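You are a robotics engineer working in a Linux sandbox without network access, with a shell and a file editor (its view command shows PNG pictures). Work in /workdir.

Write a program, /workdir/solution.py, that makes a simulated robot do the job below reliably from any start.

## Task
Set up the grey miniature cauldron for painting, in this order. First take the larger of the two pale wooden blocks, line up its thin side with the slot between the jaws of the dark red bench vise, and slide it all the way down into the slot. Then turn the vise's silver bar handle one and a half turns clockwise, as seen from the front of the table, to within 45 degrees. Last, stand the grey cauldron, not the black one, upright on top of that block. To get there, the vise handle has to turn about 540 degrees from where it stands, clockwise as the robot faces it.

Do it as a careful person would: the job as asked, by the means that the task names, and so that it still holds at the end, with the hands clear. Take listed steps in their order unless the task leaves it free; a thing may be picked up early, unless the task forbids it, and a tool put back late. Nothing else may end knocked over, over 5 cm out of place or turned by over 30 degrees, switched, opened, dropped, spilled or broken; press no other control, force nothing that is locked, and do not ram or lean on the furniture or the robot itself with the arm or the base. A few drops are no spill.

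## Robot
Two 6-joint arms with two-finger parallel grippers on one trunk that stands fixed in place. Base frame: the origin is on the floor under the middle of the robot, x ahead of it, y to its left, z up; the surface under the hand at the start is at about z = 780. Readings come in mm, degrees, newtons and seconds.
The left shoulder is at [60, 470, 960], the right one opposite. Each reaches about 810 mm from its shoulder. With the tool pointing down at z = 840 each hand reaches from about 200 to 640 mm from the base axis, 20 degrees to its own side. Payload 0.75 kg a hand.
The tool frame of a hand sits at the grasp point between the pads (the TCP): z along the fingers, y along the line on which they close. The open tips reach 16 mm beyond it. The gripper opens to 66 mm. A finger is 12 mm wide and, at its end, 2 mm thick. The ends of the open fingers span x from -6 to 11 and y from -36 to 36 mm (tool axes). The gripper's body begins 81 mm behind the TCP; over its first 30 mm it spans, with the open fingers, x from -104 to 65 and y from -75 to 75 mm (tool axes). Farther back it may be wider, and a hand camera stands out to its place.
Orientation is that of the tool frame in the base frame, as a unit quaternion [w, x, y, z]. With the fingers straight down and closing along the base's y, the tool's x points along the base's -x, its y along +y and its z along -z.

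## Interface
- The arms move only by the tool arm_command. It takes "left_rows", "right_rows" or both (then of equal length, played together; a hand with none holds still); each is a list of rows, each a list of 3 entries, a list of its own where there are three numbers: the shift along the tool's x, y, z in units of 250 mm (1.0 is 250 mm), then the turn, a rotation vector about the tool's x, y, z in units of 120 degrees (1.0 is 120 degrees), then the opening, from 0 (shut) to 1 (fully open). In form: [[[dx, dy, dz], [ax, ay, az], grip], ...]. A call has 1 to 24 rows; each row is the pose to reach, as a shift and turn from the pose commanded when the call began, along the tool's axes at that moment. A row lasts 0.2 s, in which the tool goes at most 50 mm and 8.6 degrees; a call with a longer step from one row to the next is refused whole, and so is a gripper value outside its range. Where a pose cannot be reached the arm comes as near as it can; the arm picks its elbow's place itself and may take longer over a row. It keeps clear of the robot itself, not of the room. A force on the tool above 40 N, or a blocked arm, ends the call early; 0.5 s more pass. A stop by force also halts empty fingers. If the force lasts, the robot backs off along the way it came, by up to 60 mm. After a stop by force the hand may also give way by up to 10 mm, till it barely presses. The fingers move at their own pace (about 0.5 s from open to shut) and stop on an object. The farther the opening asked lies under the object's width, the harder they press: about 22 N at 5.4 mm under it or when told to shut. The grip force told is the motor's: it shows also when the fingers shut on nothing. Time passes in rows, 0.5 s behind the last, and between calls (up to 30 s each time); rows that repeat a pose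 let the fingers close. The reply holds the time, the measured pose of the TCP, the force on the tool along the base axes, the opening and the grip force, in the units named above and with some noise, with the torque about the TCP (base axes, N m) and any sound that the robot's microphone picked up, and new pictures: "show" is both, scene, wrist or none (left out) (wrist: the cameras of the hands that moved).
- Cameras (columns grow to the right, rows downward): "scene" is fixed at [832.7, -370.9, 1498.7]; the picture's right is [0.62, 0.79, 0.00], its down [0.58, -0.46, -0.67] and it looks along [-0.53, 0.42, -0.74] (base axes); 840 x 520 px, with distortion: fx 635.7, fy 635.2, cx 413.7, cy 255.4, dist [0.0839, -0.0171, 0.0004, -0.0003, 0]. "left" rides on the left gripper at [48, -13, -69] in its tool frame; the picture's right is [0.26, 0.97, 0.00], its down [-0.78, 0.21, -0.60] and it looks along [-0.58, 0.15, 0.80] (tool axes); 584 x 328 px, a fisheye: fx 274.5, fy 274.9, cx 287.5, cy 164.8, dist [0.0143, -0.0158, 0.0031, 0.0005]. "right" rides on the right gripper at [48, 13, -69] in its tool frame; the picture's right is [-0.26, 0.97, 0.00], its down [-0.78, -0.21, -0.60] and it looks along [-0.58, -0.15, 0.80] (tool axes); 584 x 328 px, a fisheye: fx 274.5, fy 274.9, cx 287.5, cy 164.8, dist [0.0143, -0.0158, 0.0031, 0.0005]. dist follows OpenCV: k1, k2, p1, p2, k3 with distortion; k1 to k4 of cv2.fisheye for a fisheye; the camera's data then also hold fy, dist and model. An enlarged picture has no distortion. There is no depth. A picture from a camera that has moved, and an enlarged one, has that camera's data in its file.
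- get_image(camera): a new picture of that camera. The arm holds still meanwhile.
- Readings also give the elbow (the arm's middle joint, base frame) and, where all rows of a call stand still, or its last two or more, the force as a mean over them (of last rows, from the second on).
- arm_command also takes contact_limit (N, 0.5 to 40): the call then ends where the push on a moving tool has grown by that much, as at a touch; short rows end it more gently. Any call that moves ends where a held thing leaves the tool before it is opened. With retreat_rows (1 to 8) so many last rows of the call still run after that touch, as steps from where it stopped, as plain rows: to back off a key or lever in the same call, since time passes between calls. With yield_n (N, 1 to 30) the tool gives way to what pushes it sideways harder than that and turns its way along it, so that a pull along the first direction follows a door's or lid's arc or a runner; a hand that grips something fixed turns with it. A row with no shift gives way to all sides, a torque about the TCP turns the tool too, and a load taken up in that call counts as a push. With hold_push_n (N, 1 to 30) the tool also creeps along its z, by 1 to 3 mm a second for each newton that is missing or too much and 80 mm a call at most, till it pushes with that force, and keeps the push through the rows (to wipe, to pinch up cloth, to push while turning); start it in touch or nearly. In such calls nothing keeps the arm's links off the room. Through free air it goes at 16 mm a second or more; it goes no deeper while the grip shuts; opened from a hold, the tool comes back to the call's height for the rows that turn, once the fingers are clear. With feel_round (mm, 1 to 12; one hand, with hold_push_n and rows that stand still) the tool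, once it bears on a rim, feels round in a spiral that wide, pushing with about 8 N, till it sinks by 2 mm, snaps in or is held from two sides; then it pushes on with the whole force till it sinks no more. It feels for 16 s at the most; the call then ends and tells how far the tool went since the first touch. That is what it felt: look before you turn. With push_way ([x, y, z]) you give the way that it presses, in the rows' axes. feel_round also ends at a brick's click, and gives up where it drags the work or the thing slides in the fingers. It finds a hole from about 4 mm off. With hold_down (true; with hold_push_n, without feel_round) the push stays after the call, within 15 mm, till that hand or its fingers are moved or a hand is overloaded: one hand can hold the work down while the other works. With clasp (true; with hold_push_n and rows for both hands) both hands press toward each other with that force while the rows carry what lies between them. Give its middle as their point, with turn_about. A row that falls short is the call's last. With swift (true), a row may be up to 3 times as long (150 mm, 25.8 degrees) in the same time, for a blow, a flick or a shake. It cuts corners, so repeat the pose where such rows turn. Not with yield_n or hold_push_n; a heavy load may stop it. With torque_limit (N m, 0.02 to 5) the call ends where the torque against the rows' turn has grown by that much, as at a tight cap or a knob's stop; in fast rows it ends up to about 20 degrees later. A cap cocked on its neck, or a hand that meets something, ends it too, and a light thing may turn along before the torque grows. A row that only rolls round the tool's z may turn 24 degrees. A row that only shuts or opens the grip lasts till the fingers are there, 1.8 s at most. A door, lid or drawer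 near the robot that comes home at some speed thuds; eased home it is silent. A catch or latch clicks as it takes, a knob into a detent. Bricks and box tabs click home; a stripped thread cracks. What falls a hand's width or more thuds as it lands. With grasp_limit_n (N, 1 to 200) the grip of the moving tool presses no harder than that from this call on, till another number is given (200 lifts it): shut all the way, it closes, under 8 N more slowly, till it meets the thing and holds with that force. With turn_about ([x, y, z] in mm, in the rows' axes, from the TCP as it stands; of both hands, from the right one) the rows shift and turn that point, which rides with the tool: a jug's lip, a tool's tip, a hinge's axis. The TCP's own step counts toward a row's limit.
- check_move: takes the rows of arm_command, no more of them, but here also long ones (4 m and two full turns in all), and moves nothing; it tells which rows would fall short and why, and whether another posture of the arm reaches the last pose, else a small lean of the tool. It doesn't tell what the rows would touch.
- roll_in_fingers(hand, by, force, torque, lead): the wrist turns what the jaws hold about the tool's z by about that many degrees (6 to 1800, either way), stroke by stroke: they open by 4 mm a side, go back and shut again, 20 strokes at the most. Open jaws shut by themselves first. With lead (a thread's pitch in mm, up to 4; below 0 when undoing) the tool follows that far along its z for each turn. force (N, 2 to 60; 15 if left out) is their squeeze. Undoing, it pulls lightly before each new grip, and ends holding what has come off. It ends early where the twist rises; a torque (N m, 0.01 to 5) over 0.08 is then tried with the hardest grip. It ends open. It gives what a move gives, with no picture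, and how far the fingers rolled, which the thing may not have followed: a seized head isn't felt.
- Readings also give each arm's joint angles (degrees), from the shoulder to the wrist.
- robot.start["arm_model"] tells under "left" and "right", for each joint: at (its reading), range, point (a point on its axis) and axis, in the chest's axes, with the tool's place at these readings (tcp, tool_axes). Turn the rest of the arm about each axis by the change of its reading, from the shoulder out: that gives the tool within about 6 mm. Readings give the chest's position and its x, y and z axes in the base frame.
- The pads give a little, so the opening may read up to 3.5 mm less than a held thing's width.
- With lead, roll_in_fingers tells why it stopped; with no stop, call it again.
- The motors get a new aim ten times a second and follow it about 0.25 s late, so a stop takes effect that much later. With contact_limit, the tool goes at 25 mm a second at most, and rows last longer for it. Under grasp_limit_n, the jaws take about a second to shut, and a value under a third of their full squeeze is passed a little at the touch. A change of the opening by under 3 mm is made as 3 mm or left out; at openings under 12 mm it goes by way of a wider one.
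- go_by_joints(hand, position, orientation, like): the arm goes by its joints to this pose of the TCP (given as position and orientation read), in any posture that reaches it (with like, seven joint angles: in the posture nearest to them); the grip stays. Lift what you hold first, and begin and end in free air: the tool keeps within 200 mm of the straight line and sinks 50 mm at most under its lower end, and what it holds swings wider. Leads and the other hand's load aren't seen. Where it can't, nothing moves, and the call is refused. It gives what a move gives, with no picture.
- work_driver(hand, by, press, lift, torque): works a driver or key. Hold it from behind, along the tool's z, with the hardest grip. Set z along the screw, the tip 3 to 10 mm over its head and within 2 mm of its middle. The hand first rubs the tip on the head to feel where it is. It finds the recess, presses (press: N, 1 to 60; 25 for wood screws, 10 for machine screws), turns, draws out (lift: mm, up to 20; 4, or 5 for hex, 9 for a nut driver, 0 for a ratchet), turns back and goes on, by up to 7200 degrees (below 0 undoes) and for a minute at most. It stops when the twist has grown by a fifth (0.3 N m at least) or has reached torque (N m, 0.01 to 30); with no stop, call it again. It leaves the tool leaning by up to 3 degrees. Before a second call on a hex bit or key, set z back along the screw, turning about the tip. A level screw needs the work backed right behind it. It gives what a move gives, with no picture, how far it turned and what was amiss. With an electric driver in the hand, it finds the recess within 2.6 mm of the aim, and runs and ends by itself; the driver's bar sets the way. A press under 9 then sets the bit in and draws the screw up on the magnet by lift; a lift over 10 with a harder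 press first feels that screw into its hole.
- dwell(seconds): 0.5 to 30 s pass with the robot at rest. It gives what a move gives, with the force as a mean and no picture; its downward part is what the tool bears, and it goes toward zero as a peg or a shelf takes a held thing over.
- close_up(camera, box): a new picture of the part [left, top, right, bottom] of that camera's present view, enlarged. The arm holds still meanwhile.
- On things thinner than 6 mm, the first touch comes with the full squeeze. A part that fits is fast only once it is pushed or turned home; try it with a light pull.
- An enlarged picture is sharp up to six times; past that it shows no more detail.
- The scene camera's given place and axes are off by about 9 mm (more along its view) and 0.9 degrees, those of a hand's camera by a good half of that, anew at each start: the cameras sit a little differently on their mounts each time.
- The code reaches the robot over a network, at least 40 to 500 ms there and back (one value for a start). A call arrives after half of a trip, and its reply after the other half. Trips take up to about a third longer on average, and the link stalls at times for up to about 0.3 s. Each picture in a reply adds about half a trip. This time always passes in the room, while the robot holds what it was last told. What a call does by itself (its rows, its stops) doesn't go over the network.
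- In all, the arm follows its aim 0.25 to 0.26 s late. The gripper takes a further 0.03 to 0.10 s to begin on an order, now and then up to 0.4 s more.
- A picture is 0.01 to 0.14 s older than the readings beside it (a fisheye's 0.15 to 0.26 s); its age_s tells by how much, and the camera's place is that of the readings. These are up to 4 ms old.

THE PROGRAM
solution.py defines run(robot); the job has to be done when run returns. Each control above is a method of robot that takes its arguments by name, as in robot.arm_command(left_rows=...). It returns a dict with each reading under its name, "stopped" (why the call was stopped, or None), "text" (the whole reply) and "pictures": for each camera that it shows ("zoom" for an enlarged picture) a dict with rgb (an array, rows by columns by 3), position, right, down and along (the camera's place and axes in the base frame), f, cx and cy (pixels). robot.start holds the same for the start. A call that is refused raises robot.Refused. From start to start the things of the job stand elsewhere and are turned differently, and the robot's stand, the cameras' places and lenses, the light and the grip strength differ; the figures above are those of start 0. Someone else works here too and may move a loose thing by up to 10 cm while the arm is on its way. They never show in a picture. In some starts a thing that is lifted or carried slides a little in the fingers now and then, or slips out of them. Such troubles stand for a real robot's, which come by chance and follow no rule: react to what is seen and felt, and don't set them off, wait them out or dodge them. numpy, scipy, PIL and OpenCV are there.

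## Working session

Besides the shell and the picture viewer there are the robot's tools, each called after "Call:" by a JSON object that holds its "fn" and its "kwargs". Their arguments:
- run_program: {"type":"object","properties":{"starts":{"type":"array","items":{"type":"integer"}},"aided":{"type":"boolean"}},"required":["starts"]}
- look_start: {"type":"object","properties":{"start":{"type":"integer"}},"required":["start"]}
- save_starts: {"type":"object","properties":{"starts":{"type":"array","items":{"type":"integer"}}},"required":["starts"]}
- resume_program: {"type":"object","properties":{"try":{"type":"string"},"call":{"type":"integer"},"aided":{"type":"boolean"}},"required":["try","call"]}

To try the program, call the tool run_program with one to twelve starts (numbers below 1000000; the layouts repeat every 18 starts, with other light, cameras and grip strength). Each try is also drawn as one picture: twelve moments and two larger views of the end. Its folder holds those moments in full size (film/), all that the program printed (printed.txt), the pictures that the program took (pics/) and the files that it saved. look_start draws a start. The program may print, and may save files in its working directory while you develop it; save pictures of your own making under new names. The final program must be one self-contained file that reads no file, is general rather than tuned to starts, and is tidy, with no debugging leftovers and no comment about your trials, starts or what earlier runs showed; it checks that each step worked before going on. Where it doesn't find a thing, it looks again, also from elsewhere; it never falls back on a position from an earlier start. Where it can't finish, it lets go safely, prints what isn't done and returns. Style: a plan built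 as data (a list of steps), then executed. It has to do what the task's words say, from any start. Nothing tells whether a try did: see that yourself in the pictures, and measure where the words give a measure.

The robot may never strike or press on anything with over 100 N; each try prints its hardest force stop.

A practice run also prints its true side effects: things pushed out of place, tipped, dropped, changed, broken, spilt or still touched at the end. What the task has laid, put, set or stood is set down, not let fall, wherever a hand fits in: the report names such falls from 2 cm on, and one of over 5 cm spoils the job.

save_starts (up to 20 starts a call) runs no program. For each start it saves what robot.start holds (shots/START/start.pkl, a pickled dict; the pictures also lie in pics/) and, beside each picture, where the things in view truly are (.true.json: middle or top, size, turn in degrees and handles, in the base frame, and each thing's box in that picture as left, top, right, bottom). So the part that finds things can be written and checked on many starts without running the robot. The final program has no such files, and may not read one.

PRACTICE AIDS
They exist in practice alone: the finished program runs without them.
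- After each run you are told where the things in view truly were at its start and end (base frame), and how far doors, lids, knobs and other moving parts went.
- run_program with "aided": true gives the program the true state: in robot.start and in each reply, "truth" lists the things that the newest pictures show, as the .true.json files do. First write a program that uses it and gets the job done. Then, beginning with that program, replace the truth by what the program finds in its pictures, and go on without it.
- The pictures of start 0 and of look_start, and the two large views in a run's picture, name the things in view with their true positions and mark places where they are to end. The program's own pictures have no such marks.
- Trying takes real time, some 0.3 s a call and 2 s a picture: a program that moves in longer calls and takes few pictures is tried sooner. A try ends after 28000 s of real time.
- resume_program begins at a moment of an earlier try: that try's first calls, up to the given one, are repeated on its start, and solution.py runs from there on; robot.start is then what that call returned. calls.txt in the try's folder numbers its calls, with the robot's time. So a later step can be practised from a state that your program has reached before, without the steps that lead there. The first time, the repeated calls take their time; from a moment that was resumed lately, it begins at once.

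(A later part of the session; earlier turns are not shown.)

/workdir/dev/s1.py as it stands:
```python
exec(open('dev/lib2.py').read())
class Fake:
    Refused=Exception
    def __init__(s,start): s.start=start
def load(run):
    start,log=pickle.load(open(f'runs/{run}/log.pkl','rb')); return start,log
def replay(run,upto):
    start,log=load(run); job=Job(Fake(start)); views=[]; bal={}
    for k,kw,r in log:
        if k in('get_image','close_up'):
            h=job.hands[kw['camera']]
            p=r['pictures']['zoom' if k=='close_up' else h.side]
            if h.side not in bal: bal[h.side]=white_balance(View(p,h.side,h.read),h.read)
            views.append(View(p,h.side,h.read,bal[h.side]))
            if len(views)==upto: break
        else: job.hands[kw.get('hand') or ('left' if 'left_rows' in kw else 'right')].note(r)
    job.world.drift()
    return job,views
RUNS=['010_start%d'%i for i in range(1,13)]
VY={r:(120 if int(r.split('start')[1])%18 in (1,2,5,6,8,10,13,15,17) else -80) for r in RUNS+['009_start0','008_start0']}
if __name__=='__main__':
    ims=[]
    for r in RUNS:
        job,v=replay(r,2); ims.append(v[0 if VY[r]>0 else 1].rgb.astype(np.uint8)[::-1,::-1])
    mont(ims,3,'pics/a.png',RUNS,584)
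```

```bash
cd /workdir; cat src/50_moves.py
```

```text
# ---------------------------------------------------------------- looking and moving

class Trouble(Exception):
    """A step can't be finished."""


def skin(parts):
    """Points spread over the surfaces of these parts."""
    return np.vstack([part.points if len(part.points) > 12 else
                      np.vstack([np.linspace(a, b, 7) for a, b in itertools.combinations(part.points, 2)])
                      for part in parts])


def nearest(points, parts, limit):
    for part in parts:
        near = points[np.linalg.norm(points - part.middle, axis=1) < part.radius + max(limit, 0)]
        if len(near):
            limit = min(limit, part.distance(near).min())
    return limit


class Cell:
    """The robot at its table: pictures that update the belief, and moves that rely on it."""

    def __init__(self, robot):
        self.robot = robot
        self.hands = {side: Hand(robot, side) for side in ('left', 'right')}
        self.lenses = {side: View(robot.start['pictures'][side], side, hand.read) for side, hand in self.hands.items()}
        self.balances = {side: 1.0 for side in self.hands}
        self.world = World(self.hands)

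    def picture(self, hand, around=None, size=0.0):
        """A view from a hand's camera; with `around`, an enlargement of `size` mm round that point."""
        lens = self.lenses[hand.side]
        if around is None:
            picture = self.robot.get_image(camera=hand.side)['pictures'][hand.side]
        else:
            point = apply(inv(self.world.camera(lens, self.world.state)), around)
            limits = np.array(lens.rgb.shape[1::-1])
            half = min(lens.focal * size / np.linalg.norm(point), limits.min() - 2) / 2
            middle = np.clip(lens.pixels(point), half + 1, limits - half - 1)
            reply = self.robot.close_up(camera=hand.side, box=[int(v) for v in np.r_[middle - half, middle + half]])
            picture = reply['pictures']['zoom']
        hand.crept(picture['position'] - (hand.read @ lens.mount)[:3, 3])
        self.world.drift()
        return View(picture, hand.side, hand.read, self.balances[hand.side])

    def sees(self, view, name):
        """Measure a thing in a view: True if it is where expected, False if not, None if that can't be seen."""
        quality = self.world.measure(view, name)
        return None if quality is None else bool(quality >= GOOD_MATCH[name])

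    def look(self, hand, names, around=None, size=0.0):
        """Measure these things in a new picture; tells of the last one what `sees` does."""
        view = self.picture(hand, around, size)
        return [self.sees(view, name) for name in names][-1]

    def clearance(self, hand, poses, gap=None, without=()):
        """The least distance from the hand and what it holds, at these poses, to the table and the known things."""
        world = self.world
        held = [name for name in world.held_by(hand.side) if name not in without]
        own = gripper(hand.gap if gap is None else gap) + world.parts(held, world.pose(hand.side))
        things = world.parts([n for n in [*self.hands, *world.places] if n not in (hand.side, *held, *without)])
        points, corners = skin(own), np.vstack([part.points for part in things])
        table = world.pose('vise')[2, 3] if 'vise' in world.places else TABLE
        least = 30.0
        for T in poses:
            placed = apply(T, points)
            least = nearest(placed, things, min(least, placed[:, 2].min() - table))
            least = nearest(apply(inv(T), corners), own, least)
        return least

    def postures(self, hand, stops, step):
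        """True joint angles on straight lines through the stops, or by the joints where a line won't do."""
        chain = hand.chain
        path = [hand.joints + self.world.state[self.world.slots[hand.side]]]
        for stop in stops:
            begin = chain.tool(path[-1])
            by = change(begin, stop)
            count = int(max(np.linalg.norm(by[:3]) / step, np.linalg.norm(by[3:]) / 6)) + 1
            leg = [path[-1]]
            for k in range(count):
                joints = chain.solve(blend(begin, stop, (k + 1) / count), leg[-1])
                if not chain.allows(joints) or joints[4] < 6 or np.abs(joints - leg[-1]).max() > 18:
                    end = chain.posture(stop)
                    if end is None:
                        return None
                    leg = list(np.linspace(leg[0], end, max(count, int(np.abs(end - leg[0]).max() / 6)) + 2))
                    break
                leg.append(joints)
            path += leg[1:]
        return path[1:]

    def move(self, hand, stops, step=8.0, free=True):
        """Go through the stops at `step` mm a row. Returns False if the arm can't or was stopped."""
        path, gap = self.postures(hand, stops, step), hand.gap
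        done = path is not None and hand.follow(np.array(path) - self.world.state[self.world.slots[hand.side]], free)
        for name in self.world.held_by(hand.side):
            if hand.gap < gap - 10:
                self.world.hand_over(name, 'vise', (10,) * 6)
                raise Trouble('the %s has slipped out of the fingers' % name)
        return done

    def is_at(self, hand, goal, within):
        off = change(self.world.pose(hand.side), goal)
        return np.linalg.norm(off[:3]) <= within and np.linalg.norm(off[3:]) <= max(1.5, within / 3)

    def settle(self, hand, goal, within):
        for _ in range(2):
            if not self.is_at(hand, goal, within):
                self.move(hand, [goal])

    def route(self, hand, goal):
        """Stops that lead to the goal clear of everything known: straight if possible, else as low as will do."""
        here = self.world.pose(hand.side)
        wanted = min(14, self.clearance(hand, [here]) - 1.5, self.clearance(hand, [goal]) - 1.5)
        low = min(here[2, 3], goal[2, 3])
        best = -np.inf, None
        for height in [None] + [low + extra for extra in (20, 45, 70, 100, 140, 190)]:
            stops = [goal] if height is None else [raised(T, max(0, height - T[2, 3])) for T in (here, goal)] + [goal]
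            path = self.postures(hand, stops, 12)
            if path is not None:
                room = self.clearance(hand, map(hand.chain.tool, path))
                if room >= wanted:
                    return stops
                best = max(best, (room, stops), key=lambda option: option[0])
        if best[0] < min(2, wanted):
            raise Trouble('there is no clear way for the arm')
        return best[1]

    def travel(self, hand, goal, within=3.0):
        if self.is_at(hand, goal, within) and abs(hand.opening - hand.asked) < .01:
            return
        for _ in range(3):
            if self.move(hand, self.route(hand, goal), 25):
                return self.settle(hand, goal, within)
            self.back_off(hand)
        raise Trouble('the arm keeps being stopped on its way')

    def back_off(self, hand, by=45.0):
        """Draw the hand back along its fingers, or lift it if that leaves more room."""
        here = self.world.pose(hand.side)
        ways = [here @ pose(-by * Z), raised(here, by)]
        ways = [T for T in ways if self.postures(hand, [T], 12) is not None]
        if ways:
            room = [min(5, self.clearance(hand, [blend(here, T, .3), T])) for T in ways]
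            self.move(hand, [ways[np.argmax(room)]], 10, free=False)

    def cost(self, hand, poses, gap, without=()):
        """How awkward or tight these poses are; infinite if one is out of reach or the first is blocked."""
        postures = [hand.chain.posture(T) for T in poses]
        if any(joints is None for joints in postures):
            return np.inf
        room = self.clearance(hand, poses[:1], gap, without)
        return np.inf if room < 0 else max(map(hand.chain.strain, postures)) + (max(0, 8 - room) / 3) ** 2

    def face(self, hand, point, distance):
        """Bring a hand to where its camera has this point just below the fingertips. False if it can't."""
        camera = self.lenses[hand.side].mount[:3, 3]
        sight = camera + distance * unit(np.array([15, 0, 10]) - camera)
        poses = [aimed(point, lean) @ pose(-sight) for lean in (10, 25, 40)]
        costs = [self.cost(hand, [T], Hand.WIDEST) + k / 2 for k, T in enumerate(poses)]
        if np.isfinite(min(costs)):
            hand.opening = 1.0
            self.travel(hand, poses[np.argmin(costs)], 15)
        return np.isfinite(min(costs))
```

```bash
cd /workdir; cat src/60_job.py
```

```text
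# ---------------------------------------------------------------- how the things lie, are held and are set down

def with_tip_at(place, lean, heading=0.0, tip=FINGERTIP):
    return aimed(place, lean, heading) @ pose(-np.asarray(tip))


def resting(parts, tilt, yaw):
    """A shape lying on the plane z = 0, tilted about its y and then turned about the vertical."""
    T = pose(turn=Z * yaw) @ pose(turn=Y * tilt)
    return raised(T, -min(part.points[:, 2].min() - part.rounding for part in moved(parts, T)))


# Rows of the bar's angle, clockwise from upright, and of the y and z, from the hub, of the fingers that push it.
STROKE = np.array([(-80, 49, 22), (-48, 36, 24), (-30, 28, 29), (0, 10, 31), (30, -6, 30), (60, -18, 22),
                   (90, -25, 9), (120, -26, -6), (145, -24, -18)], float)


def pushing(angle, way):
    """The shut fingers, in the frame of the jaw, that have pushed the bar to this angle; way -1 mirrors it."""
    y, z = (np.interp(angle, STROKE[:, 0], column) for column in STROKE.T[1:])
    return with_tip_at(HUB + (0, way * y, z), 36, 0, FINGERTIP - 9 * Z)


class Load(NamedTuple):
    stances: list   # its poses at rest on a level face
    grasps: list    # tool poses in its frame
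    gaps: tuple     # the least and the most opening of a good hold
    goals: list     # its poses in the frame of its seat
    heights: tuple  # over the goal, where it is looked at on the way down
    slack: tuple    # how far it may be off the goal along x and y


BLOCK_TURNS = [pose(turn=X * a) @ pose(turn=Z * b) for a in (0, 90, 180, 270) for b in (0, 180)]
LOADS = {
    'block': Load([resting(BLOCK, tilt, yaw) for tilt, span in ((0, 180), (90, 90)) for yaw in range(0, span, 15)],
                  [S @ with_tip_at((5, 0, 10), lean) for S in BLOCK_TURNS for lean in (40, 45, 50, 55, 60)],
                  (35, 43), [raised(S, 20) for S in BLOCK_TURNS], (52, 39, 24, -3, -6, -9), (3.5, 6)),
    'cauldron': Load([resting(POT, 0, 0)],
                     [with_tip_at(Z * RIM_HEIGHT, lean, heading + half, (2.7, 0, 8.5))
                      for lean in (25, 35, 45) for heading in range(40, 141, 20) for half in (0, 180)],
                     (43, 58), [pose((-(-1) ** k * FOOT_RADIUS / 4, 0, POT_HALF), Z * 60 * k) for k in range(6)],
                     (24, 14, 6, -1, -4, -7), (1.4, 4))}

SURE_MATCH = .42
SURVEYS = [((350, 130, 1000), 5), ((400, 300, 1000), 10), ((430, 110, 1030), 30)]
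SPOTS = [(-220, -20), (-220, 90), (-220, -130), (-110, 110), (-110, -110), (10, 120), (10, -120), (-220, 220),
         (-220, -250)]
TURN, TURN_SLACK = 540.0, 16.0


# ---------------------------------------------------------------- finding the things

class Finder(Cell):
    """The worker is the hand on the vise's side; the watcher looks at the slot from the other side."""

    def __init__(self, robot):
        super().__init__(robot)
        self.worker = self.watcher = None

    def search(self, view, name, stances, parent, cells, spread, avoid=()):
        """The best match of a thing in a view, and the belief that goes with it."""
        best = 0.0, None
        for T in self.world.candidates(view, SHAPES[name] + (JAW if name == 'vise' else []), stances, parent, cells, 6):
            trial = self.world.copy()
            trial.put(name, T, parent, spread)
            if trial.exposed(view, name) > .55 and all(np.linalg.norm(T[:3, 3] - place) > 15 for place in avoid):
                best = max(best, (trial.measure(view, name) or 0, trial), key=lambda option: option[0])
        return best

    def calibrate(self, hand):
        """Learn a camera's colour cast from the table, and its true place on the hand from the fingers."""
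        self.balances[hand.side] *= white_balance(self.picture(hand), hand.read)
        view, best = self.picture(hand), (0.0, None)
        for depth in (0, -6, 6, -12, 12):
            trial = self.world.copy()
            trial.state[trial.slots[hand.side + ' camera']][:3] += view.mount[:3, 2] * depth
            best = max(best, (trial.measure(view, hand.side) or 0, trial), key=lambda option: round(option[0], 1))
        if best[0] >= GOOD_MATCH[hand.side]:
            self.world = best[1]
        return view

    def find_vise(self):
        stances = [pose((0, 0, TABLE + dz), (0, 0, yaw)) for yaw in range(-55, 60, 10) for dz in (-15, 15)]
        cells = grid(np.arange(450, 801, CELL), np.arange(-400, 401, CELL), (0,))
        for place, lean in SURVEYS:
            for hand in sorted(self.hands.values(), key=lambda h: abs(h.read[1, 3])):
                hand.jump(hand.chain.posture(aimed(np.multiply(place, (1, hand.outward, 1)), lean)))
            views = [self.calibrate(hand) for hand in self.hands.values()]
            found = [self.search(view, 'vise', stances, 'base', cells, (25, 25, 15, .3, .3, 12)) for view in views]
            quality, world = max(found, key=lambda option: option[0])
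            if quality >= SURE_MATCH:
                self.world = world
                self.worker, self.watcher = sorted(self.hands.values(),
                                                   key=lambda h: -h.outward * world.pose('vise')[1, 3])
                return self.retire(self.watcher)
        raise Trouble('the vise is not to be seen')

    def find(self, name):
        """Look for a loose thing, first where it was seen last, and make sure of it from close by."""
        self.retire(self.watcher)
        spots = [self.world.within(name, 'vise')[:2, 3]] if name in self.world.places else []
        span, rejected = np.arange(-125, 126, CELL), []
        for x, y in spots + SPOTS:
            self.world.places.pop(name, None)
            if not self.face(self.worker, apply(self.world.pose('vise'), (x, y, 20)), 260):
                continue
            view = self.picture(self.worker)
            self.sees(view, 'vise')
            quality, world = self.search(view, name, LOADS[name].stances, 'vise', grid(span + x, span + y, (0,)),
                                         (12, 12, 1, .5, .5, 10), rejected)
            if quality >= SURE_MATCH:
                self.world = world
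                if self.inspect(name):
                    return True
                rejected.append(world.within(name, 'vise')[:3, 3])
        self.world.places.pop(name, None)
        return False

    def inspect(self, name):
        self.face(self.worker, self.world.pose(name)[:3, 3], 215)
        self.look(self.worker, ['vise'])
        self.world.loosen(name, (3, 3, 0, 0, 0, 3))
        view = self.picture(self.worker, self.world.pose(name)[:3, 3], 110)
        if not self.sees(view, name):
            return False
        if name == 'cauldron':
            self.world.spin(view, name, POT_MARKS, Z, range(0, 360, 4))
            return self.sees(view, name) and self.is_grey(view)
        return True

    def is_grey(self, view):
        """Whether the cauldron's rim is too light, against what lies around it, to be black."""
        T = inv(self.world.camera(view, self.world.state)) @ self.world.pose('cauldron')
        rim, ground = (np.median(view.colours(view.pixels(apply(T, ring))[None])) for ring in (RIM, RIM * (1.8, 1.8, 0)))
        return rim > .42 * ground

    def retire(self, hand):
        self.travel(hand, aimed((350, 310 * hand.outward, 1010), 5), 30)

    def watch(self):
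        side = self.watcher.outward
        self.travel(self.watcher, self.world.pose('vise') @ aimed((-75, side * 150, 135), 40, -side * 65), 20)

    def side_view(self):
        """The watcher's picture of the slot and of what is in and over it."""
        view = self.picture(self.watcher, apply(self.world.pose('vise'), (-10, 0, 80)), 170)
        self.sees(view, 'vise')
        return view


# ---------------------------------------------------------------- the job

class Job(Finder):
    def __init__(self, robot):
        super().__init__(robot)
        self.turned, self.bar, self.origin = 0.0, None, None

    def goals(self, name):
        """The poses in which a thing may end: the block on the slot's floor, the cauldron on the block."""
        seat = raised(self.world.pose('vise'), SLOT_FLOOR)
        if name == 'cauldron':
            block = min((self.world.pose('block') @ S for S in BLOCK_TURNS),
                        key=lambda T: np.linalg.norm(change(seat, T)[3:]))
            seat = pose(apply(block, Z * BLOCK_HALF[2]), Z * yaw_of(block))
        return [seat @ goal for goal in LOADS[name].goals]

    def miss(self, name):
        """The goal that a thing is turned most like, and the thing's shift and turn from it in the vise's axes."""
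        T = self.world.pose(name)
        goal = min(self.goals(name), key=lambda goal: np.linalg.norm(change(goal, T)[3:]))
        off = np.array([T[:3, 3] - goal[:3, 3], turn_of(T @ inv(goal))]) @ self.world.pose('vise')[:3, :3]
        return goal, off.ravel()

    def best_goal(self, name, grasp, joints):
        """The cost of the best goal for a thing held by this grasp, coming from this posture, and that goal."""
        load, hand, options = LOADS[name], self.worker, []
        for goal in self.goals(name):
            cost = self.cost(hand, [goal @ grasp, raised(goal, load.heights[0]) @ grasp], np.mean(load.gaps), (name,))
            if np.isfinite(cost):
                cost += np.abs(hand.chain.posture(goal @ grasp) - joints).max() / 40
            options.append((cost, goal))
        return min(options, key=lambda option: option[0])

    def best_grasp(self, name):
        hand, best = self.worker, (np.inf, None)
        for grasp in LOADS[name].grasps:
            T = self.world.pose(name) @ grasp
            cost = self.cost(hand, [T, T @ pose(-45 * Z)], Hand.WIDEST) if T[2, 2] < 0 else np.inf
            if cost < best[0]:
                cost += self.best_goal(name, grasp, hand.chain.posture(T))[0]
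                best = min(best, (cost, grasp), key=lambda option: option[0])
        if best[1] is None:
            raise Trouble('there is no room to take hold of the %s' % name)
        return best[1]

    def take(self, name, grasp):
        hand, world = self.worker, self.world
        self.travel(hand, world.pose(name) @ grasp @ pose(-45 * Z))
        for back, step in ((14, 8), (0, 4)):
            world.loosen(name, (3, 3, 0, 0, 0, 3))
            if not self.look(hand, ['vise', name]):
                raise Trouble('the %s is no longer where it was' % name)
            if not self.move(hand, [world.pose(name) @ grasp @ pose(-back * Z)], step):
                raise Trouble('the fingers have met something')
        self.settle(hand, world.pose(name) @ grasp, 1.5)
        hand.open_to(0)
        least, most = LOADS[name].gaps
        if not least <= hand.gap <= most:
            raise Trouble('the fingers have not got a good hold of the %s' % name)
        self.origin = world.within(name, 'vise')
        world.hand_over(name, hand.side, (3, 2, 3, 3, 5, 3))
        self.move(hand, [raised(world.pose(hand.side), 20)])
        if not self.look(hand, ['vise', name]):
            raise Trouble('the %s is not to be seen in the fingers' % name)

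    def examine(self, name, first=False):
        """Measure the held thing and its seat with both cameras, allowing for a slide in the fingers."""
        for slide in (1, 3):
            self.world.loosen(name, slide * np.array([2, .5, 2, 1, 4, 1]))
            near = self.picture(self.worker)
            seen = self.sees(near, name)
            self.sees(near, 'vise')
            view = self.side_view()
            if name == 'cauldron':
                self.sees(view, 'block')
                if first:
                    self.sees(view, name)
                    self.world.spin(view, name, POT_MARKS, Z, grid((0, 180), range(-15, 16, 3)).sum(1))
            if self.sees(view, name) or seen:
                return
        raise Trouble('the %s is not to be seen in the fingers' % name)

    def tool_for(self, name, goal):
        return goal @ self.world.within(self.worker.side, name)

    def lower(self, name, slack):
        """Bring the held thing down in stages, looking after each. False if it strays or doesn't get there."""
        for height in LOADS[name].heights[1:]:
            self.move(self.worker, [self.tool_for(name, raised(self.miss(name)[0], height))], 4, free=height > 0)
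            self.examine(name)
            off = self.miss(name)[1]
            if height < 10 and np.any(np.abs(off[:2]) > slack) or off[2] > max(height, 0) + 6.5:
                return False
            if off[2] < 1.5 and np.all(np.abs(off[:2]) <= slack):
                return True
        return False

    def lay(self, name):
        hand, load = self.worker, LOADS[name]
        self.watch()
        for attempt in range(4):
            cost, goal = self.best_goal(name, self.world.within(hand.side, name), hand.joints)
            if not np.isfinite(cost):
                break
            if attempt:
                self.move(hand, [raised(self.world.pose(hand.side), load.heights[0] - self.miss(name)[1][2])], free=False)
            self.travel(hand, self.tool_for(name, raised(goal, load.heights[0])), 5)
            self.examine(name, first=True)
            if self.lower(name, np.multiply(load.slack, 1 + attempt / 6)):
                return self.release(name)
        raise Trouble('the %s does not get to its place' % name)

    def release(self, name):
        self.world.hand_over(name, 'vise', (1, 1, 1, 1, 1, 2))
        self.worker.open_to(self.worker.gap + 14)
        self.back_off(self.worker, 50)

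    def fetch(self, name):
        if not self.find(name):
            raise Trouble('the %s is not to be seen' % name)
        self.take(name, self.best_grasp(name))
        self.lay(name)

    def is_placed(self, name):
        """Whether both cameras, with the hand out of the way, have the thing at its goal."""
        if name not in self.world.places or np.linalg.norm(self.miss(name)[1][:3]) > 25:
            return False
        self.face(self.worker, self.world.pose(name)[:3, 3], 215)
        self.watch()
        self.world.loosen(name, (2, 2, 1.5, 4, 4, 3))
        self.look(self.worker, ['vise'])
        seen = [self.sees(self.side_view(), name), self.look(self.worker, [name], self.world.pose(name)[:3, 3], 110)]
        return any(seen) and bool(np.all(np.abs(self.miss(name)[1][:5]) < (7, 13, 3, 6, 6)))

    def read_bar(self, pushed=0.0):
        """Read the bar from in front and count on how far it has turned. False if it isn't to be seen."""
        if self.worker is None:
            return False
        hand, world = self.worker, self.world
        hand.opening = 1.0
        self.travel(hand, world.pose('vise') @ aimed((-170, 0, 80), 42), 8)
        view = self.picture(hand)
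        world.put('handle', pose(HUB), 'jaw', (.7, .2, .2, 1, .2, .2))
        if not self.sees(view, 'vise'):
            return False
        world.spin(view, 'handle', HANDLE, X, range(0, 180, 3))
        if not self.sees(view, 'handle'):
            return False
        before, self.bar = self.bar, turn_of(world.within('handle', 'jaw'))[0] + 90
        if before is not None:
            self.turned += pushed / 2 + wrap(self.bar - before - pushed / 2, 180)
        world.places['jaw'] = 'vise', pose(X * JAW_TRAVEL * self.turned)
        return True

    def stroke(self):
        """Push one end of the bar round with the shut fingers. Returns the turn that was meant."""
        hand, world = self.worker, self.world
        way = math.copysign(1, TURN - self.turned)
        begin = wrap(way * self.bar - 42, 180) + 42
        push = min(STROKE[-1, 0] - begin, 125, abs(TURN - self.turned))
        arc = [world.pose('jaw') @ pushing(a, way) for a in np.linspace(begin - 32, begin + push, int(push / 12) + 4)]
        hand.opening = 0.0
        self.travel(hand, arc[0] @ pose(-35 * Z), 3)
        self.move(hand, arc + arc[-1:] * 2, 7, free=False)
        self.move(hand, [world.pose(hand.side) @ pose(-35 * Z)], 10, free=False)
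        world.put('handle', pose(HUB, X * (way * (begin + push) - 90)), 'jaw', np.zeros(6))
        return way * push

    def turn_handle(self):
        self.find('cauldron')
        pushed = 0.0
        for _ in range(14):
            if not self.read_bar(pushed):
                raise Trouble('the handle is not to be seen')
            if self.is_turned():
                return
            pushed = self.stroke()
        self.read_bar(pushed)

    def is_turned(self):
        return abs(self.turned - TURN) <= TURN_SLACK

    def clear_hands(self):
        for hand in (self.worker, self.watcher):
            self.retire(hand)

    def hands_are_clear(self):
        return all(np.linalg.norm(self.world.within(side, 'vise')[:3, 3]) > 300 for side in self.hands)

    def let_go(self):
        """Set down whatever is held, where it was taken from, and draw the open hand back."""
        hand, world = self.worker, self.world
        if hand is None:
            return
        for name in world.held_by(hand.side):
            place = world.pose('vise') @ self.origin
            self.travel(hand, self.tool_for(name, raised(place, 20)))
            self.move(hand, [self.tool_for(name, raised(place, -2))], 4, free=False)
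            return self.release(name)
        hand.open_to(Hand.WIDEST)
        self.back_off(hand)


class Step(NamedTuple):
    words: str
    do: Callable
    is_done: Callable
    things: tuple = ()


PLAN = [Step('find the vise and its handle', Job.find_vise, Job.read_bar),
        Step('slide the block down into the slot', Job.fetch, Job.is_placed, ('block',)),
        Step('turn the handle one and a half turns clockwise', Job.turn_handle, Job.is_turned),
        Step('stand the grey cauldron on the block', Job.fetch, Job.is_placed, ('cauldron',)),
        Step('take the hands clear', Job.clear_hands, Job.hands_are_clear)]
MOST_SETBACKS = 8


def run(robot):
    """Work through the plan. After a setback, let go and check all steps again from the top."""
    job, left = Job(robot), PLAN
    for setbacks in range(MOST_SETBACKS + 1):
        try:
            if setbacks:
                job.let_go()
            if setbacks == MOST_SETBACKS:
                break
            for index, step in enumerate(PLAN):
                left = PLAN[index:]
                if not step.is_done(job, *step.things):
                    step.do(job, *step.things)
                    if not step.is_done(job, *step.things):
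                        raise Trouble('the check after it has failed')
            print('Done. The handle has turned %.0f degrees.' % job.turned)
            return
        except (Trouble, robot.Refused) as trouble:
            print('Setback in "%s": %s.' % (left[0].words, trouble))
    print('Not done: %s.' % '; '.join(step.words for step in left))
```

```bash
cd /workdir; cat dev/hook.py dev/log.sh dev/show.py dev/x1.py; ls dev runs; cat dev/v2.py
```

```text
# ================================================================ development hooks
import pickle, time
np.set_printoptions(linewidth=200, suppress=True, precision=1)
DEV = dict(n=0, truth={}, job=None, clock=0, last=None, log=[], calls=0)
TRUE = {'block': 'wooden block', 'cauldron': 'miniature cauldron', 'handle': 'vise handle', 'jaw': 'vise jaw'}
import builtins
DBG = open('debug.txt', 'w')
def say(*a): builtins.print(*a, file=DBG, flush=True)
def print(*a): builtins.print(*a); say('>>', *a)
class Spy:
    def __init__(s, robot):
        s._r = robot; s.start = robot.start; s.Refused = robot.Refused; s.old = []
        if 'REPLAY' in globals():
            s.start, log = pickle.load(open('/workdir/runs/%s/log.pkl' % REPLAY[0], 'rb')); s.old = log[:REPLAY[1]]
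        DEV['start'] = s.start; s.take(s.start)
    def take(s, r):
        if 'truth' in r and r['truth']:
            DEV['truth'] = {t['name']: t for t in r['truth']}
            for n in ('block', 'cauldron'):
                t = DEV['truth'].get(TRUE[n]); job = DEV['job']
                if t:
                    old = DEV.get('at' + n); DEV['at' + n] = c = np.array(t['centre'])
                    if old is not None and np.linalg.norm(old - c) > 4 and not (job and job.world.places.get(n, ' ')[0] in job.hands):
                        say('   ## TRUE', n, 'moved', old, '->', c, 'yaw', t['yaw'] + 90, 'tilt', t['tilt'], 'call', DEV['calls'])
        if 'clock' in r: DEV['clock'] = r['clock']
    def __getattr__(s, k):
        f = getattr(s._r, k)
        def g(**kw):
            if s.old: name, kw, r = s.old.pop(0); assert name == k, (name, k, DEV['calls'])
            else: r = f(**kw)
            DEV['calls'] += 1; s.take(r)
            DEV['log'].append((k, kw, r))
            lines = [l for l in r['text'].split('\n') if l.strip() and 'joints allow' not in l and 'stops so far' not in l and not l.startswith(('left_', 'right_', 'clock', 'chest', 'truth'))]
            if k not in ('get_image', 'close_up') and (r['stopped'] or lines): say('   !!', DEV['calls'], k, r['stopped'], ' | '.join(lines)[:400])
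            return r
        return g
def flush():
    if DEV['last']:
        view, n, notes = DEV['last']; DEV['last'] = None
        im = overlay(DEV['job'].world, view, 1, 1.15)
        cv2.putText(im, '%d %s' % (n, ' '.join(notes))[:70], (4, 14), 0, .45, (0, 255, 255), 1, cv2.LINE_AA)
        cv2.imwrite('v%03d.jpg' % n, im[..., ::-1])
def hook(cls, name):
    def deco(f):
        old = getattr(cls, name)
        setattr(cls, name, lambda s, *a, **k: f(old, s, *a, **k))
    return deco
@hook(Cell, '__init__')
def _(old, s, *a):
    DEV['job'] = s; old(s, *a)
@hook(Cell, 'picture')
def _(old, s, *a, **k):
    flush(); v = old(s, *a, **k); DEV['n'] += 1; DEV['last'] = (v, DEV['n'], [])
    say('  pic', DEV['n'], v.carrier, 'call', DEV['calls'], 't', DEV['clock']); return v
@hook(World, 'measure')
def _(old, s, view, name, *a):
    before = inv(s.camera(view, s.state)) @ s.pose(name); t = time.time()
    q = old(s, view, name, *a)
    by = change(before, inv(s.camera(view, s.state)) @ s.pose(name))
    text = '     %-8s %s by %s' % (name, 'None' if q is None else '%.2f' % q, by)
    if name == 'vise': text += ' at %s %.1f' % (s.pose(name)[:3, 3], yaw_of(s.pose(name)))
    elif name in TRUE and 'vise' in s.places:
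        T = s.within(name, 'vise'); text += ' at %s %s' % (T[:3, 3], turn_of(T))
        tr, vs = DEV['truth'].get(TRUE[name]), DEV['truth'].get('vise jaws')
        if vs: DEV['vise'] = np.array(vs['top']) - [0, 0, 30]
        if tr and 'vise' in DEV:
            text += ' true %s' % (tr['now'] if 'now' in tr else '%s yaw %s tilt %s' % (np.array(tr['centre']) - DEV['vise'], tr['yaw'] + 90, tr['tilt']))
    if s is DEV['job'].world or (q or 0) > .38: say(text + ('' if s is DEV['job'].world else ' trial'))
    if DEV['last'] and q is not None and s is DEV['job'].world: DEV['last'][2].append('%s %.2f' % (name[:5], q))
    return q
@hook(World, 'spin')
def _(old, s, view, name, *a):
    before = s.pose(name); r = old(s, view, name, *a)
    say('     spin', name, change(before, s.pose(name))[3:], r); return r
@hook(Hand, 'follow')
def _(old, s, postures, *a, **k):
    flush(); ok = old(s, postures, *a, **k)
    want, got = s.chain.tool(postures[-1]), s.chain.tool(s.joints)
    r = DEV['log'][-1][2]
    say('  move', s.side[0], len(postures), 'to', want[:3, 3], 'off', got[:3, 3] - want[:3, 3], 'q', s.joints.round(0), 'F', r[s.side + '_ft_force'], 'gap', s.gap, '' if ok else 'STOPPED')
    return ok
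@hook(Hand, 'open_to')
def _(old, s, gap, *a, **k):
    flush(); ok = old(s, gap, *a, **k); r = DEV['log'][-1][2]
    say('  grip', s.side[0], gap, '->', s.gap, r[s.side + '_finger_force'], 'F', r[s.side + '_ft_force']); return ok
for _n in ('find_vise', 'find', 'take', 'lay', 'lower', 'release', 'is_placed', 'read_bar', 'stroke', 'let_go', 'inspect', 'is_grey'):
    def _f(old, s, *a, _n=_n, **k):
        say('==', _n, *[x for x in a if isinstance(x, (str, float))], 'call', DEV['calls']); r = old(s, *a, **k)
        say('== end', _n, r, round(s.turned) if _n == 'read_bar' else s.miss(a[0])[1] if _n in ('lower', 'is_placed') and a[0] in s.world.places and 'block' in s.world.places else ''); return r
    hook(Job, _n)(_f)
_run = run
def run(robot):
    t = time.time()
    try: _run(Spy(robot))
    finally:
        flush(); pickle.dump((DEV['start'], DEV['log']), open('log.pkl', 'wb'))
        print('END', DEV['clock'], 'calls', DEV['calls'], 'cpu', round(time.process_time(), 1))
#!/bin/bash
# compact log: log.sh RUN [from] [to]
sed -e 's/  */ /g; s/\[ /[/g; s/ \]/]/g; s/ by \[0\. 0\. 0\. 0\. 0\. 0\.\]//; s/\. / /g; s/\.\]/]/g; s/-0 /0 /g' runs/$1/debug.txt | grep -v 'None stops so far: [0-9]*, the hardest at [0-9]* N$' | sed -n "${2:-1},${3:-1000}p"
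import sys, glob, cv2, numpy as np
sys.path.insert(0,'dev'); from mont import mont
run=sys.argv[1]; fs=sorted(glob.glob(f'runs/{run}/v*.jpg'))
if len(sys.argv)>2:
    want=eval('['+sys.argv[2]+']'); fs=[f for f in fs if int(f[-7:-4]) in want]
ims=[cv2.imread(f)[...,::-1] for f in fs]
ims=[cv2.copyMakeBorder(cv2.resize(i,(int(i.shape[1]*400/i.shape[0]),400),interpolation=cv2.INTER_AREA),0,0,0,184,0) if i.shape[0]>500 and i.shape[1]<600 and len(ims)>6 else i for i in ims]
mont(ims,3 if len(ims)>4 else 2,sys.argv[3] if len(sys.argv)>3 else 'pics/a.png',None,584 if len(ims)>4 else 876)
REPLAY = ('012_start1', 58)
_stroke = Job.stroke
def stroke(self):
    if self.turned < 30: return _stroke(self)
    hand, world = self.worker, self.world
    self.travel(self.watcher, world.pose('vise') @ aimed((-150, -170, 120), 40, 85), 12)
    begin = wrap(self.bar - 35, 180) + 35
    hand.opening = 0.0
    at = lambda a: world.pose('jaw') @ pushing(a, 1)
    self.travel(hand, at(begin - 58) @ pose(-35 * Z), 3)
    for a in (begin - 58, -50, -25, -10, 5, 20):
        ok = self.move(hand, [at(a)], 7, free=False)
        say('angle', a, 'tip', apply(world.within(hand.side, 'jaw'), FINGERTIP))
        self.look(self.watcher, ['vise'], apply(world.pose('vise'), (-150, 0, 60)), 200)
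        say('handle', DEV['truth'].get('vise handle', {}).get('now'))
        if not ok: break
    raise SystemExit
Job.stroke = stroke
dev:
E.pkl
FP.pkl
P.pkl
Ts.pkl
ba.py
base.py
c1.py
cap.py
draw.py
e1.py
e2.py
e3.py
e4.py
e5.py
fit.py
g1.py
h1.py
h2.py
hook.py
kin.py
lib.py
lib2.py
log.sh
models.py
mont.py
p1.py
p2.py
plot.py
q1.py
s1.py
s2.py
s3.py
s4.py
s5.py
s6.py
s7.py
s8.py
show.py
t1.py
t2.py
t3.py
t4.py
t5.py
t6.py
t7.py
t8.py
t9.py
v1.py
v2.py
views.pkl
views2.pkl
vis.py
x1.py

runs:
002_start0
002_start14
002_start7
003_start0
004_start0
005_start0
005_start3
006_start0
006_start12
006_start2
007_start0
007_start2
008_start0
009_start0
010_start1
010_start10
010_start11
010_start12
010_start2
010_start3
010_start4
010_start5
010_start6
010_start7
010_start8
010_start9
011_start0
012_start0
012_start1
012_start2
012_start3
013_start1
014_start1
014_start4
014_start5
014_start7
exec(open('dev/s1.py').read().split("RUNS=")[0])
runs=sorted(r.split('/')[1] for r in glob.glob('runs/01[1-9]_start*/log.pkl')+glob.glob('runs/0[2-9]*_start*/log.pkl') if '013_' not in r)
runs=[r for r in runs if len(sys.argv)<2 or r[:3] in sys.argv[1:]]
out=[]
for r in runs+['010_start%d'%i for i in range(1,13)]:
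    side='left' if int(r.split('start')[1])%18 in (1,2,5,6,8,10,13,15,17) else 'right'
    job,views=replay(r,2 if r[:3]=='010' else 4)
    view=[v for v in views if v.carrier==side][-1]; w=job.world
    best=(0,None)
    for depth in (0,-6,6,-12,12):
        t=w.copy(); t.state[t.slots[side+' camera']][:3]+=view.mount[:3,2]*depth
        best=max(best,(t.measure(view,side) or 0,t),key=lambda o:round(o[0],1))
    w=job.world=best[1]
    stances=[pose((0,0,TABLE+dz),(0,0,yaw)) for yaw in range(-55,60,10) for dz in(-15,15)]
    cells=grid(np.arange(450,801,CELL),np.arange(-400,401,CELL),(0,))
    t=time.time(); q,w=job.search(view,'vise',stances,'base',cells,(25,25,15,.3,.3,12))
    out.append('%s %.2f %.1fs'%(r.replace('_start','/'),q,time.time()-t))
print(' | '.join(out))
```

```bash
cd /workdir; dev/log.sh 014_start1 | cut -c1-200 | head -150
```

```text
 pic 1 left call 5 t 4.8
 pic 2 left call 6 t 4.8
 left 0.86 by [0.2 -3.6 -1.4 0.1 0.1 -0.1] trial
 left 0.85 by [3.6 -4.5 -6.1 0.1 0.1 -0.1] trial
 left 0.86 by [-3.2 -2.7 3.4 0.1 0.1 -0.1] trial
 left 0.85 by [7 -5.4 -10.8 0.1 0.1 -0.1] trial
 left 0.85 by [-6.7 -1.8 8.1 0.1 0.1 -0.1] trial
 pic 3 right call 7 t 4.8
 pic 4 right call 8 t 4.8
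 right 0.83 by [1.1 4.8 -3.9 0 -0.3 -0.1] trial
 right 0.82 by [4.6 5.7 -8.6 0 -0.3 -0.1] trial
 right 0.83 by [-2.3 3.9 0.8 0 -0.3 -0.1] trial
 right 0.48 trial
 right 0.83 by [-5.7 3 5.5 0 -0.3 -0.1] trial
 vise 0.60 by [-14.9 2.1 10.6 -1.4 0.6 3.8] at [627.8 109.7 775.1] -2.2 trial
 vise 0.41 by [-15 2.9 9.5 0.2 0.3 -3] at [627.7 106.3 773.9] 2.2 trial
 vise 0.61 by [23.4 3 -18.3 -1.3 1 3.7] at [626.5 108.5 784.4] -2.4 trial
 vise 0.60 by [23.4 -3.6 -18.4 -1.2 1.1 -6.2] at [626.7 112 784.2] -1.7 trial
 move r 8 to [350 -310 1010] off [2.8 0.7 10.4] q [30 -8 107 -3 75 31] F [13.4, 7.8, 5.7] gap 66.0 
 move l 7 to [454.8 116.4 859.1] off [-0.2 -0.4 2] q [53 29 98 -55 37 94] F [1.5, -1.4, 5.3] gap 66.0 
 pic 5 left call 11 t 26.1
 vise 0.49 by [3.3 11.6 -0.9 1.5 0.3 0.9] at [630.5 118.7 786] -0.4
 spin handle [0 0 0] None
 handle 0.62 by [0.9 0.1 -0.3 -0.2 -0.1 -0.1] at [-122.9 0 44] [-0.2 0 -0] true 0.0
== find block call 11
 move l 7 to [331.4 73.9 958.6] off [0 -2.4 -1.8] q [58 23 79 -7 74 59] F [-9.1, 15.0, -4.7] gap 66.0 
 pic 6 left call 13 t 29.8
 vise 0.57 by [0.1 -0.7 0.1 -0.2 0 0.1] at [630.8 120 784.9] -0.2
 block 0.57 by [1.8 2.3 -0.8 0 -0.1 0.1] at [-221.3 29.8 19.8] [0 0 0.1] true [-221 30 20] yaw 0.0 tilt 0 trial
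 block 0.57 by [1.8 -0.2 -0.8 0 -0.1 0.1] at [-221.2 29.8 19.8] [0 0 0.1] true [-221 30 20] yaw 0.0 tilt 0 trial
 block 0.39 by [-1.2 -0.5 0.2 0 0.2 -1.1] at [-94.5 -86.1 20] [-0.1 0.1 88.9] true [-221 30 20] yaw 0.0 tilt 0 trial
== inspect block call 13
 move l 3 to [354.3 130 920.3] off [2.6 0.1 6.8] q [51 17 94 -6 62 54] F [10.1, -15.0, -0.9] gap 66.0 
 pic 7 left call 15 t 37.0
 vise 0.59 by [0.5 0.9 0.9 -0.1 0 0.2] at [630.8 120.8 784.4] -0.1
 pic 8 left call 16 t 37.0
 block 0.56 by [1.3 0.5 -1.6 -0.1 -0.2 -0.3] at [-220.7 30.4 19.4] [-0.1 0 -0.2] true [-221 30 20] yaw 0.0 tilt 0
== end inspect True 
== end find True 
== take block call 16
 move l 5 to [376.6 154.4 855.4] off [0.2 0 -0.9] q [59 20 115 -58 38 104] F [2.0, -1.4, 5.7] gap 66.0 
 pic 9 left call 18 t 41.1
 vise 0.51 by [0.4 -0.3 0.1 0 0 -0.1] at [631 121.1 783.4] -0.1
 block 0.44 by [1.2 -0.2 -0.1 0 -0.1 0.3] at [-219.9 30.1 19.4] [-0.1 -0.1 0.1] true [-221 30 20] yaw 0.0 tilt 0
 move l 4 to [397.9 154.3 831.7] off [-3.8 1.3 -2.1] q [56 24 114 -62 36 106] F [-7.1, 8.3, 5.9] gap 66.0 
 pic 10 left call 20 t 43.2
 vise 0.54 by [0.1 0.3 0 0 0 0.1] at [630.9 121.3 783.1] -0.1
 block 0.46 by [-0.2 -0.5 0.2 0 0.1 0.3] at [-220 29.8 19.5] [-0.1 -0.1 0.4] true [-221 30 20] yaw 0.0 tilt 0
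 move l 4 to [406.9 154.1 821.2] off [-1 0.6 -0.6] q [55 27 112 -63 35 107] F [-7.7, 7.7, 5.4] gap 66.0 
 grip l 0 -> 38.8 33.2 F [-5.8, 9.3, 5.0]
 move l 3 to [407.2 153.5 840.8] off [1.2 -1 0.6] q [55 24 111 -60 36 103] F [0.3, -1.3, -9.4] gap 38.8 
 pic 11 left call 24 t 48.4
 vise 0.54 by [-0.1 0.4 -0.3 0 0 0.1] at [631 121.3 783.1] -0.0
 block 0.68 by [-0.1 -0.1 0.9 -0.2 0 0.1] at [-218.1 28 41.1] [-0.5 -0.2 0.3] true [-219 28 41] yaw 0.0 tilt 1
== end take None 
== lay block call 24
 move r 15 to [555.8 -28.7 917.9] off [-3.4 -2.7 -17.9] q [36 46 58 26 45 -42] F [-21.5, -14.9, -1.0] gap 66.0 
 move l 12 to [629.4 121.3 903.2] off [-1 -2 -4.1] q [38 50 51 -29 51 50] F [-21.4, 16.8, -1.4] gap 38.8 
 pic 12 left call 27 t 56.9
 block 0.65 by [0 -0.1 -0.1 0.1 -0.1 0.1] at [-0.4 -2.3 97.6] [0.1 0.2 0.1] true [-1 -3 97] yaw 0.0 tilt 0
 vise 0.51 by [0 0.9 1.2 0.1 -0.1 0] at [630.6 122.1 782.4] 0.1
 pic 13 right call 28 t 56.9
 vise 0.50 by [-2.9 -4.7 -5 -0.1 1 0.6] at [631 121.8 781.7] 0.2
 block 0.56 by [-0.3 0.5 0.2 -0.2 -0.1 -0.8] at [-0.6 -2.9 96.6] [-0.1 0.3 -0.7] true [-1 -3 97] yaw 0.0 tilt 0
== lower block call 28
 move l 3 to [629.5 121.9 891.2] off [0.2 0.9 1.9] q [38 50 52 -30 50 51] F [2.6, -4.0, 5.3] gap 38.8 
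 pic 14 left call 30 t 59.4
 block 0.65 by [0 0 -0.1 0 0 0.2] at [1.1 0.8 90.7] [0.1 -0.1 -0] true [0 0 91] yaw 0.0 tilt 0
 vise 0.48 by [0 0.1 0 0 0 -0] at [631.2 121.6 782] 0.2
 pic 15 right call 31 t 59.4
 vise 0.50 by [0.1 -0.1 -0.1 0.1 0 0.1] at [631.4 121.5 781.9] 0.2
 block 0.59 by [-0.3 0.3 0 0 0 -0.3] at [0.9 0.9 90.7] [0.1 0 -0.4] true [0 0 91] yaw 0.0 tilt 0
 move l 5 to [629.6 122 876.3] off [1.3 0.8 -1.5] q [38 52 52 -31 49 53] F [-8.9, 7.5, 3.4] gap 38.8 
 pic 16 left call 33 t 62.2
 block 0.62 by [0.1 0 0 0 0.1 0.1] at [1.6 0.4 72.1] [0.2 0.5 0.2] true [1 0 73] yaw 1.0 tilt 0
 vise 0.44 by [-0.2 0.2 -0.3 0 0 0] at [631.4 121.5 782.1] 0.2
 pic 17 right call 34 t 62.2
 vise 0.46 by [0 0 0 0 0 0] at [631.5 121.4 782.1] 0.2
 block 0.50 by [-0.2 0.2 -0.2 -0.1 0 -0.3] at [1.6 0.4 72.3] [0 0.4 -0.2] true [1 0 73] yaw 1.0 tilt 0
 move l 7 to [629.5 122.3 849] off [1.4 0.8 2.8] q [38 53 54 -34 45 57] F [3.5, -2.7, 6.4] gap 38.8 
 pic 18 left call 36 t 65.4
 block 0.53 by [0.3 0 -0.1 -0.1 -0.2 0.1] at [2.3 0.4 49.6] [-0.1 -0.6 0.1] true [2 0 50] yaw 1.0 tilt 1
 vise 0.39 by [0.2 0.2 1 0 -0.1 0.1] at [631.6 121.3 782.4] 0.2
 pic 19 right call 37 t 65.4
 vise 0.46 by [0 -0.1 -0.2 0 0 -0] at [631.7 121.3 782.4] 0.2
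 block 0.21 at [2.1 0.1 48.5] [-0.1 -0.6 0] true [2 0 50] yaw 1.0 tilt 1
== end lower True [2.1 0.1 -1.5 -0.1 -0.6 0]
== release block call 37
 grip l 52.8 -> 52.7 0.0 F [-13.2, 11.9, -1.8]
 move l 6 to [597.9 123 889.3] off [2.2 1.2 -2.6] q [40 44 63 -35 46 60] F [19.1, -15.2, -5.5] gap 52.7 
== end release None 
== end lay None 
 move l 4 to [527.1 104.9 905.1] off [1.4 0.4 0.3] q [47 35 77 -39 46 68] F [14.7, -14.1, -4.2] gap 65.7 
 pic 20 left call 41 t 71.7
 vise 0.57 by [-0.9 -0.5 -0.3 0 0.1 -0.1] at [631.7 121.2 782.4] 0.2
 pic 21 right call 42 t 71.7
 vise 0.53 by [0.1 0.1 0.2 0 0 -0] at [631.8 121.2 782.3] 0.2
 block 0.61 by [0.7 0.4 0.6 -0.1 0.9 0.8] at [2.8 0.6 49.1] [-0.2 0.3 0.8] true [2 0 50] yaw 1.0 tilt 0
 pic 22 left call 43 t 71.7
 block 0.67 by [0.3 0.1 0 0 -0.1 0] at [2.9 0.7 49.1] [-0.2 0.2 0.9] true [2 0 50] yaw 1.0 tilt 0
== find cauldron call 43
 move r 15 to [346.5 -312.2 1008.2] off [0.7 -1.4 3] q [30 -8 108 -2 76 30] F [12.5, 8.1, 1.6] gap 66.0 
 move l 9 to [332.6 74.5 958.5] off [1.2 1.9 2.8] q [58 21 80 -7 73 59] F [6.4, -8.0, -4.2] gap 65.7 
 pic 23 left call 46 t 80.0
 vise 0.54 by [-0.4 -2.2 -0.1 -0.1 0.1 -0.2] at [631.7 121.3 782.2] 0.2
 cauldron 0.59 by [1.3 0.7 -1.1 0.1 0 1.3] at [-221.7 -89.7 23.7] [0 0.1 1.4] true [-221 -90 24] yaw 0.0 tilt 0 trial
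 cauldron 0.59 by [-1.2 0.7 -1.1 0.1 0 1.3] at [-221.6 -89.7 23.7] [0 0.1 1.3] true [-221 -90 24] yaw 0.0 tilt 0 trial
== inspect cauldron call 46
 move l 4 to [355.1 10.8 924] off [-3.1 0.7 0.6] q [60 37 61 -7 77 60] F [-10.2, 18.9, -2.9] gap 65.7 
 pic 24 left call 48 t 83.7
 vise 0.53 by [-0.7 -0.3 -1.4 -0.1 0.1 0.1] at [631.7 121.4 782.3] 0.3
 pic 25 left call 49 t 83.7
 cauldron 0.68 by [0.8 0.6 0.7 -0.1 -0.1 -2.5] at [-220.7 -88.7 23.9] [0 0 -1.3] true [-221 -90 24] yaw 0.0 tilt 0
 spin cauldron [0 0 180] None
 cauldron 0.69 by [0 0 0.1 0 0 -0.3] at [-220.8 -88.6 23.9] [0 0 178.4] true [-221 -90 24] yaw 0.0 tilt 0
== is_grey call 49
== end is_grey True 
== end inspect True 
== end find True 
== read_bar 0.0 call 49
 move l 7 to [459.1 122.8 857.9] off [1.7 -2.4 2.6] q [52 30 97 -53 39 91] F [1.5, -3.3, 4.2] gap 65.7 
 pic 26 left call 51 t 88.1
 vise 0.56 by [0.5 0.3 0.7 0.2 -0.1 -0.1] at [631.7 121.5 782.2] 0.3
 spin handle [0 0 0] None
 handle 0.58 by [0.2 0.1 -0.2 -0.1 0 -0] at [-123 0 44] [-0.2 0 0] true 0.0
== end read_bar True 0
== stroke call 51
 move l 2 to [485.1 104.7 881] off [-0.5 0.2 -1.4] q [49 32 85 -38 45 72] F [-11.4, 12.8, 0.8] gap 0.0 
 move l 14 to [506 98.6 812.4] off [4.2 5 1.1] q [48 42 81 -43 39 77] F [-2.9, 4.8, 6.1] gap 0.0 
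 move l 4 to [489.1 103.1 841.4] off [-0.9 1.7 -6.5] q [49 38 85 -42 41 78] F [13.2, -11.8, -7.7] gap 0.0 
== end stroke 55.178221449067735 
== read_bar 55.178221449067735 call 54
 move l 2 to [459.6 123.4 858.2] off [0 0.7 -1.8] q [52 30 98 -55 39 92] F [10.5, -13.7, -5.6] gap 66.0 
 pic 27 left call 56 t 97.1
 vise 0.49 by [0 0.4 -0.1 0 0 0.1] at [631.8 121.5 782.2] 0.2
 spin handle [63 0 -0] None
 handle 0.61 by [0 -0.1 -0.2 1.4 0 0] at [-123 0 44] [64.4 0 0] true 64.7
== end read_bar True 65
== stroke call 56
 move l 3 to [485.2 162.3 881.9] off [-1.4 -2 -0.3] q [45 25 97 -41 38 73] F [2.6, -3.4, -8.2] gap 0.0 
 move l 23 to [506.6 97.3 834.4] off [4.9 3.9 3] q [48 40 80 -39 42 73] F [-9.0, 11.8, 4.4] gap 0.0 
 move l 4 to [490.6 100.6 865.4] off [0 2.6 -2] q [49 35 83 -38 45 73] F [12.5, -13.4, -6.8] gap 0.0 
== end stroke 125.0 
== read_bar 125.0 call 60
 move l 2 to [459.7 123.7 858] off [0.9 2 -0.2] q [52 29 98 -55 39 92] F [9.8, -11.7, -7.0] gap 66.0 
 pic 28 left call 62 t 109.4
 vise 0.52 by [0 0 0.1 0 0 0] at [631.8 121.6 782.2] 0.2
 spin handle [171 0 0] None
 handle 0.69 by [0.4 0 -0.1 0.1 0 0] at [-122.2 0 44] [171.1 0 0] true 171.5
== end read_bar True 171
```

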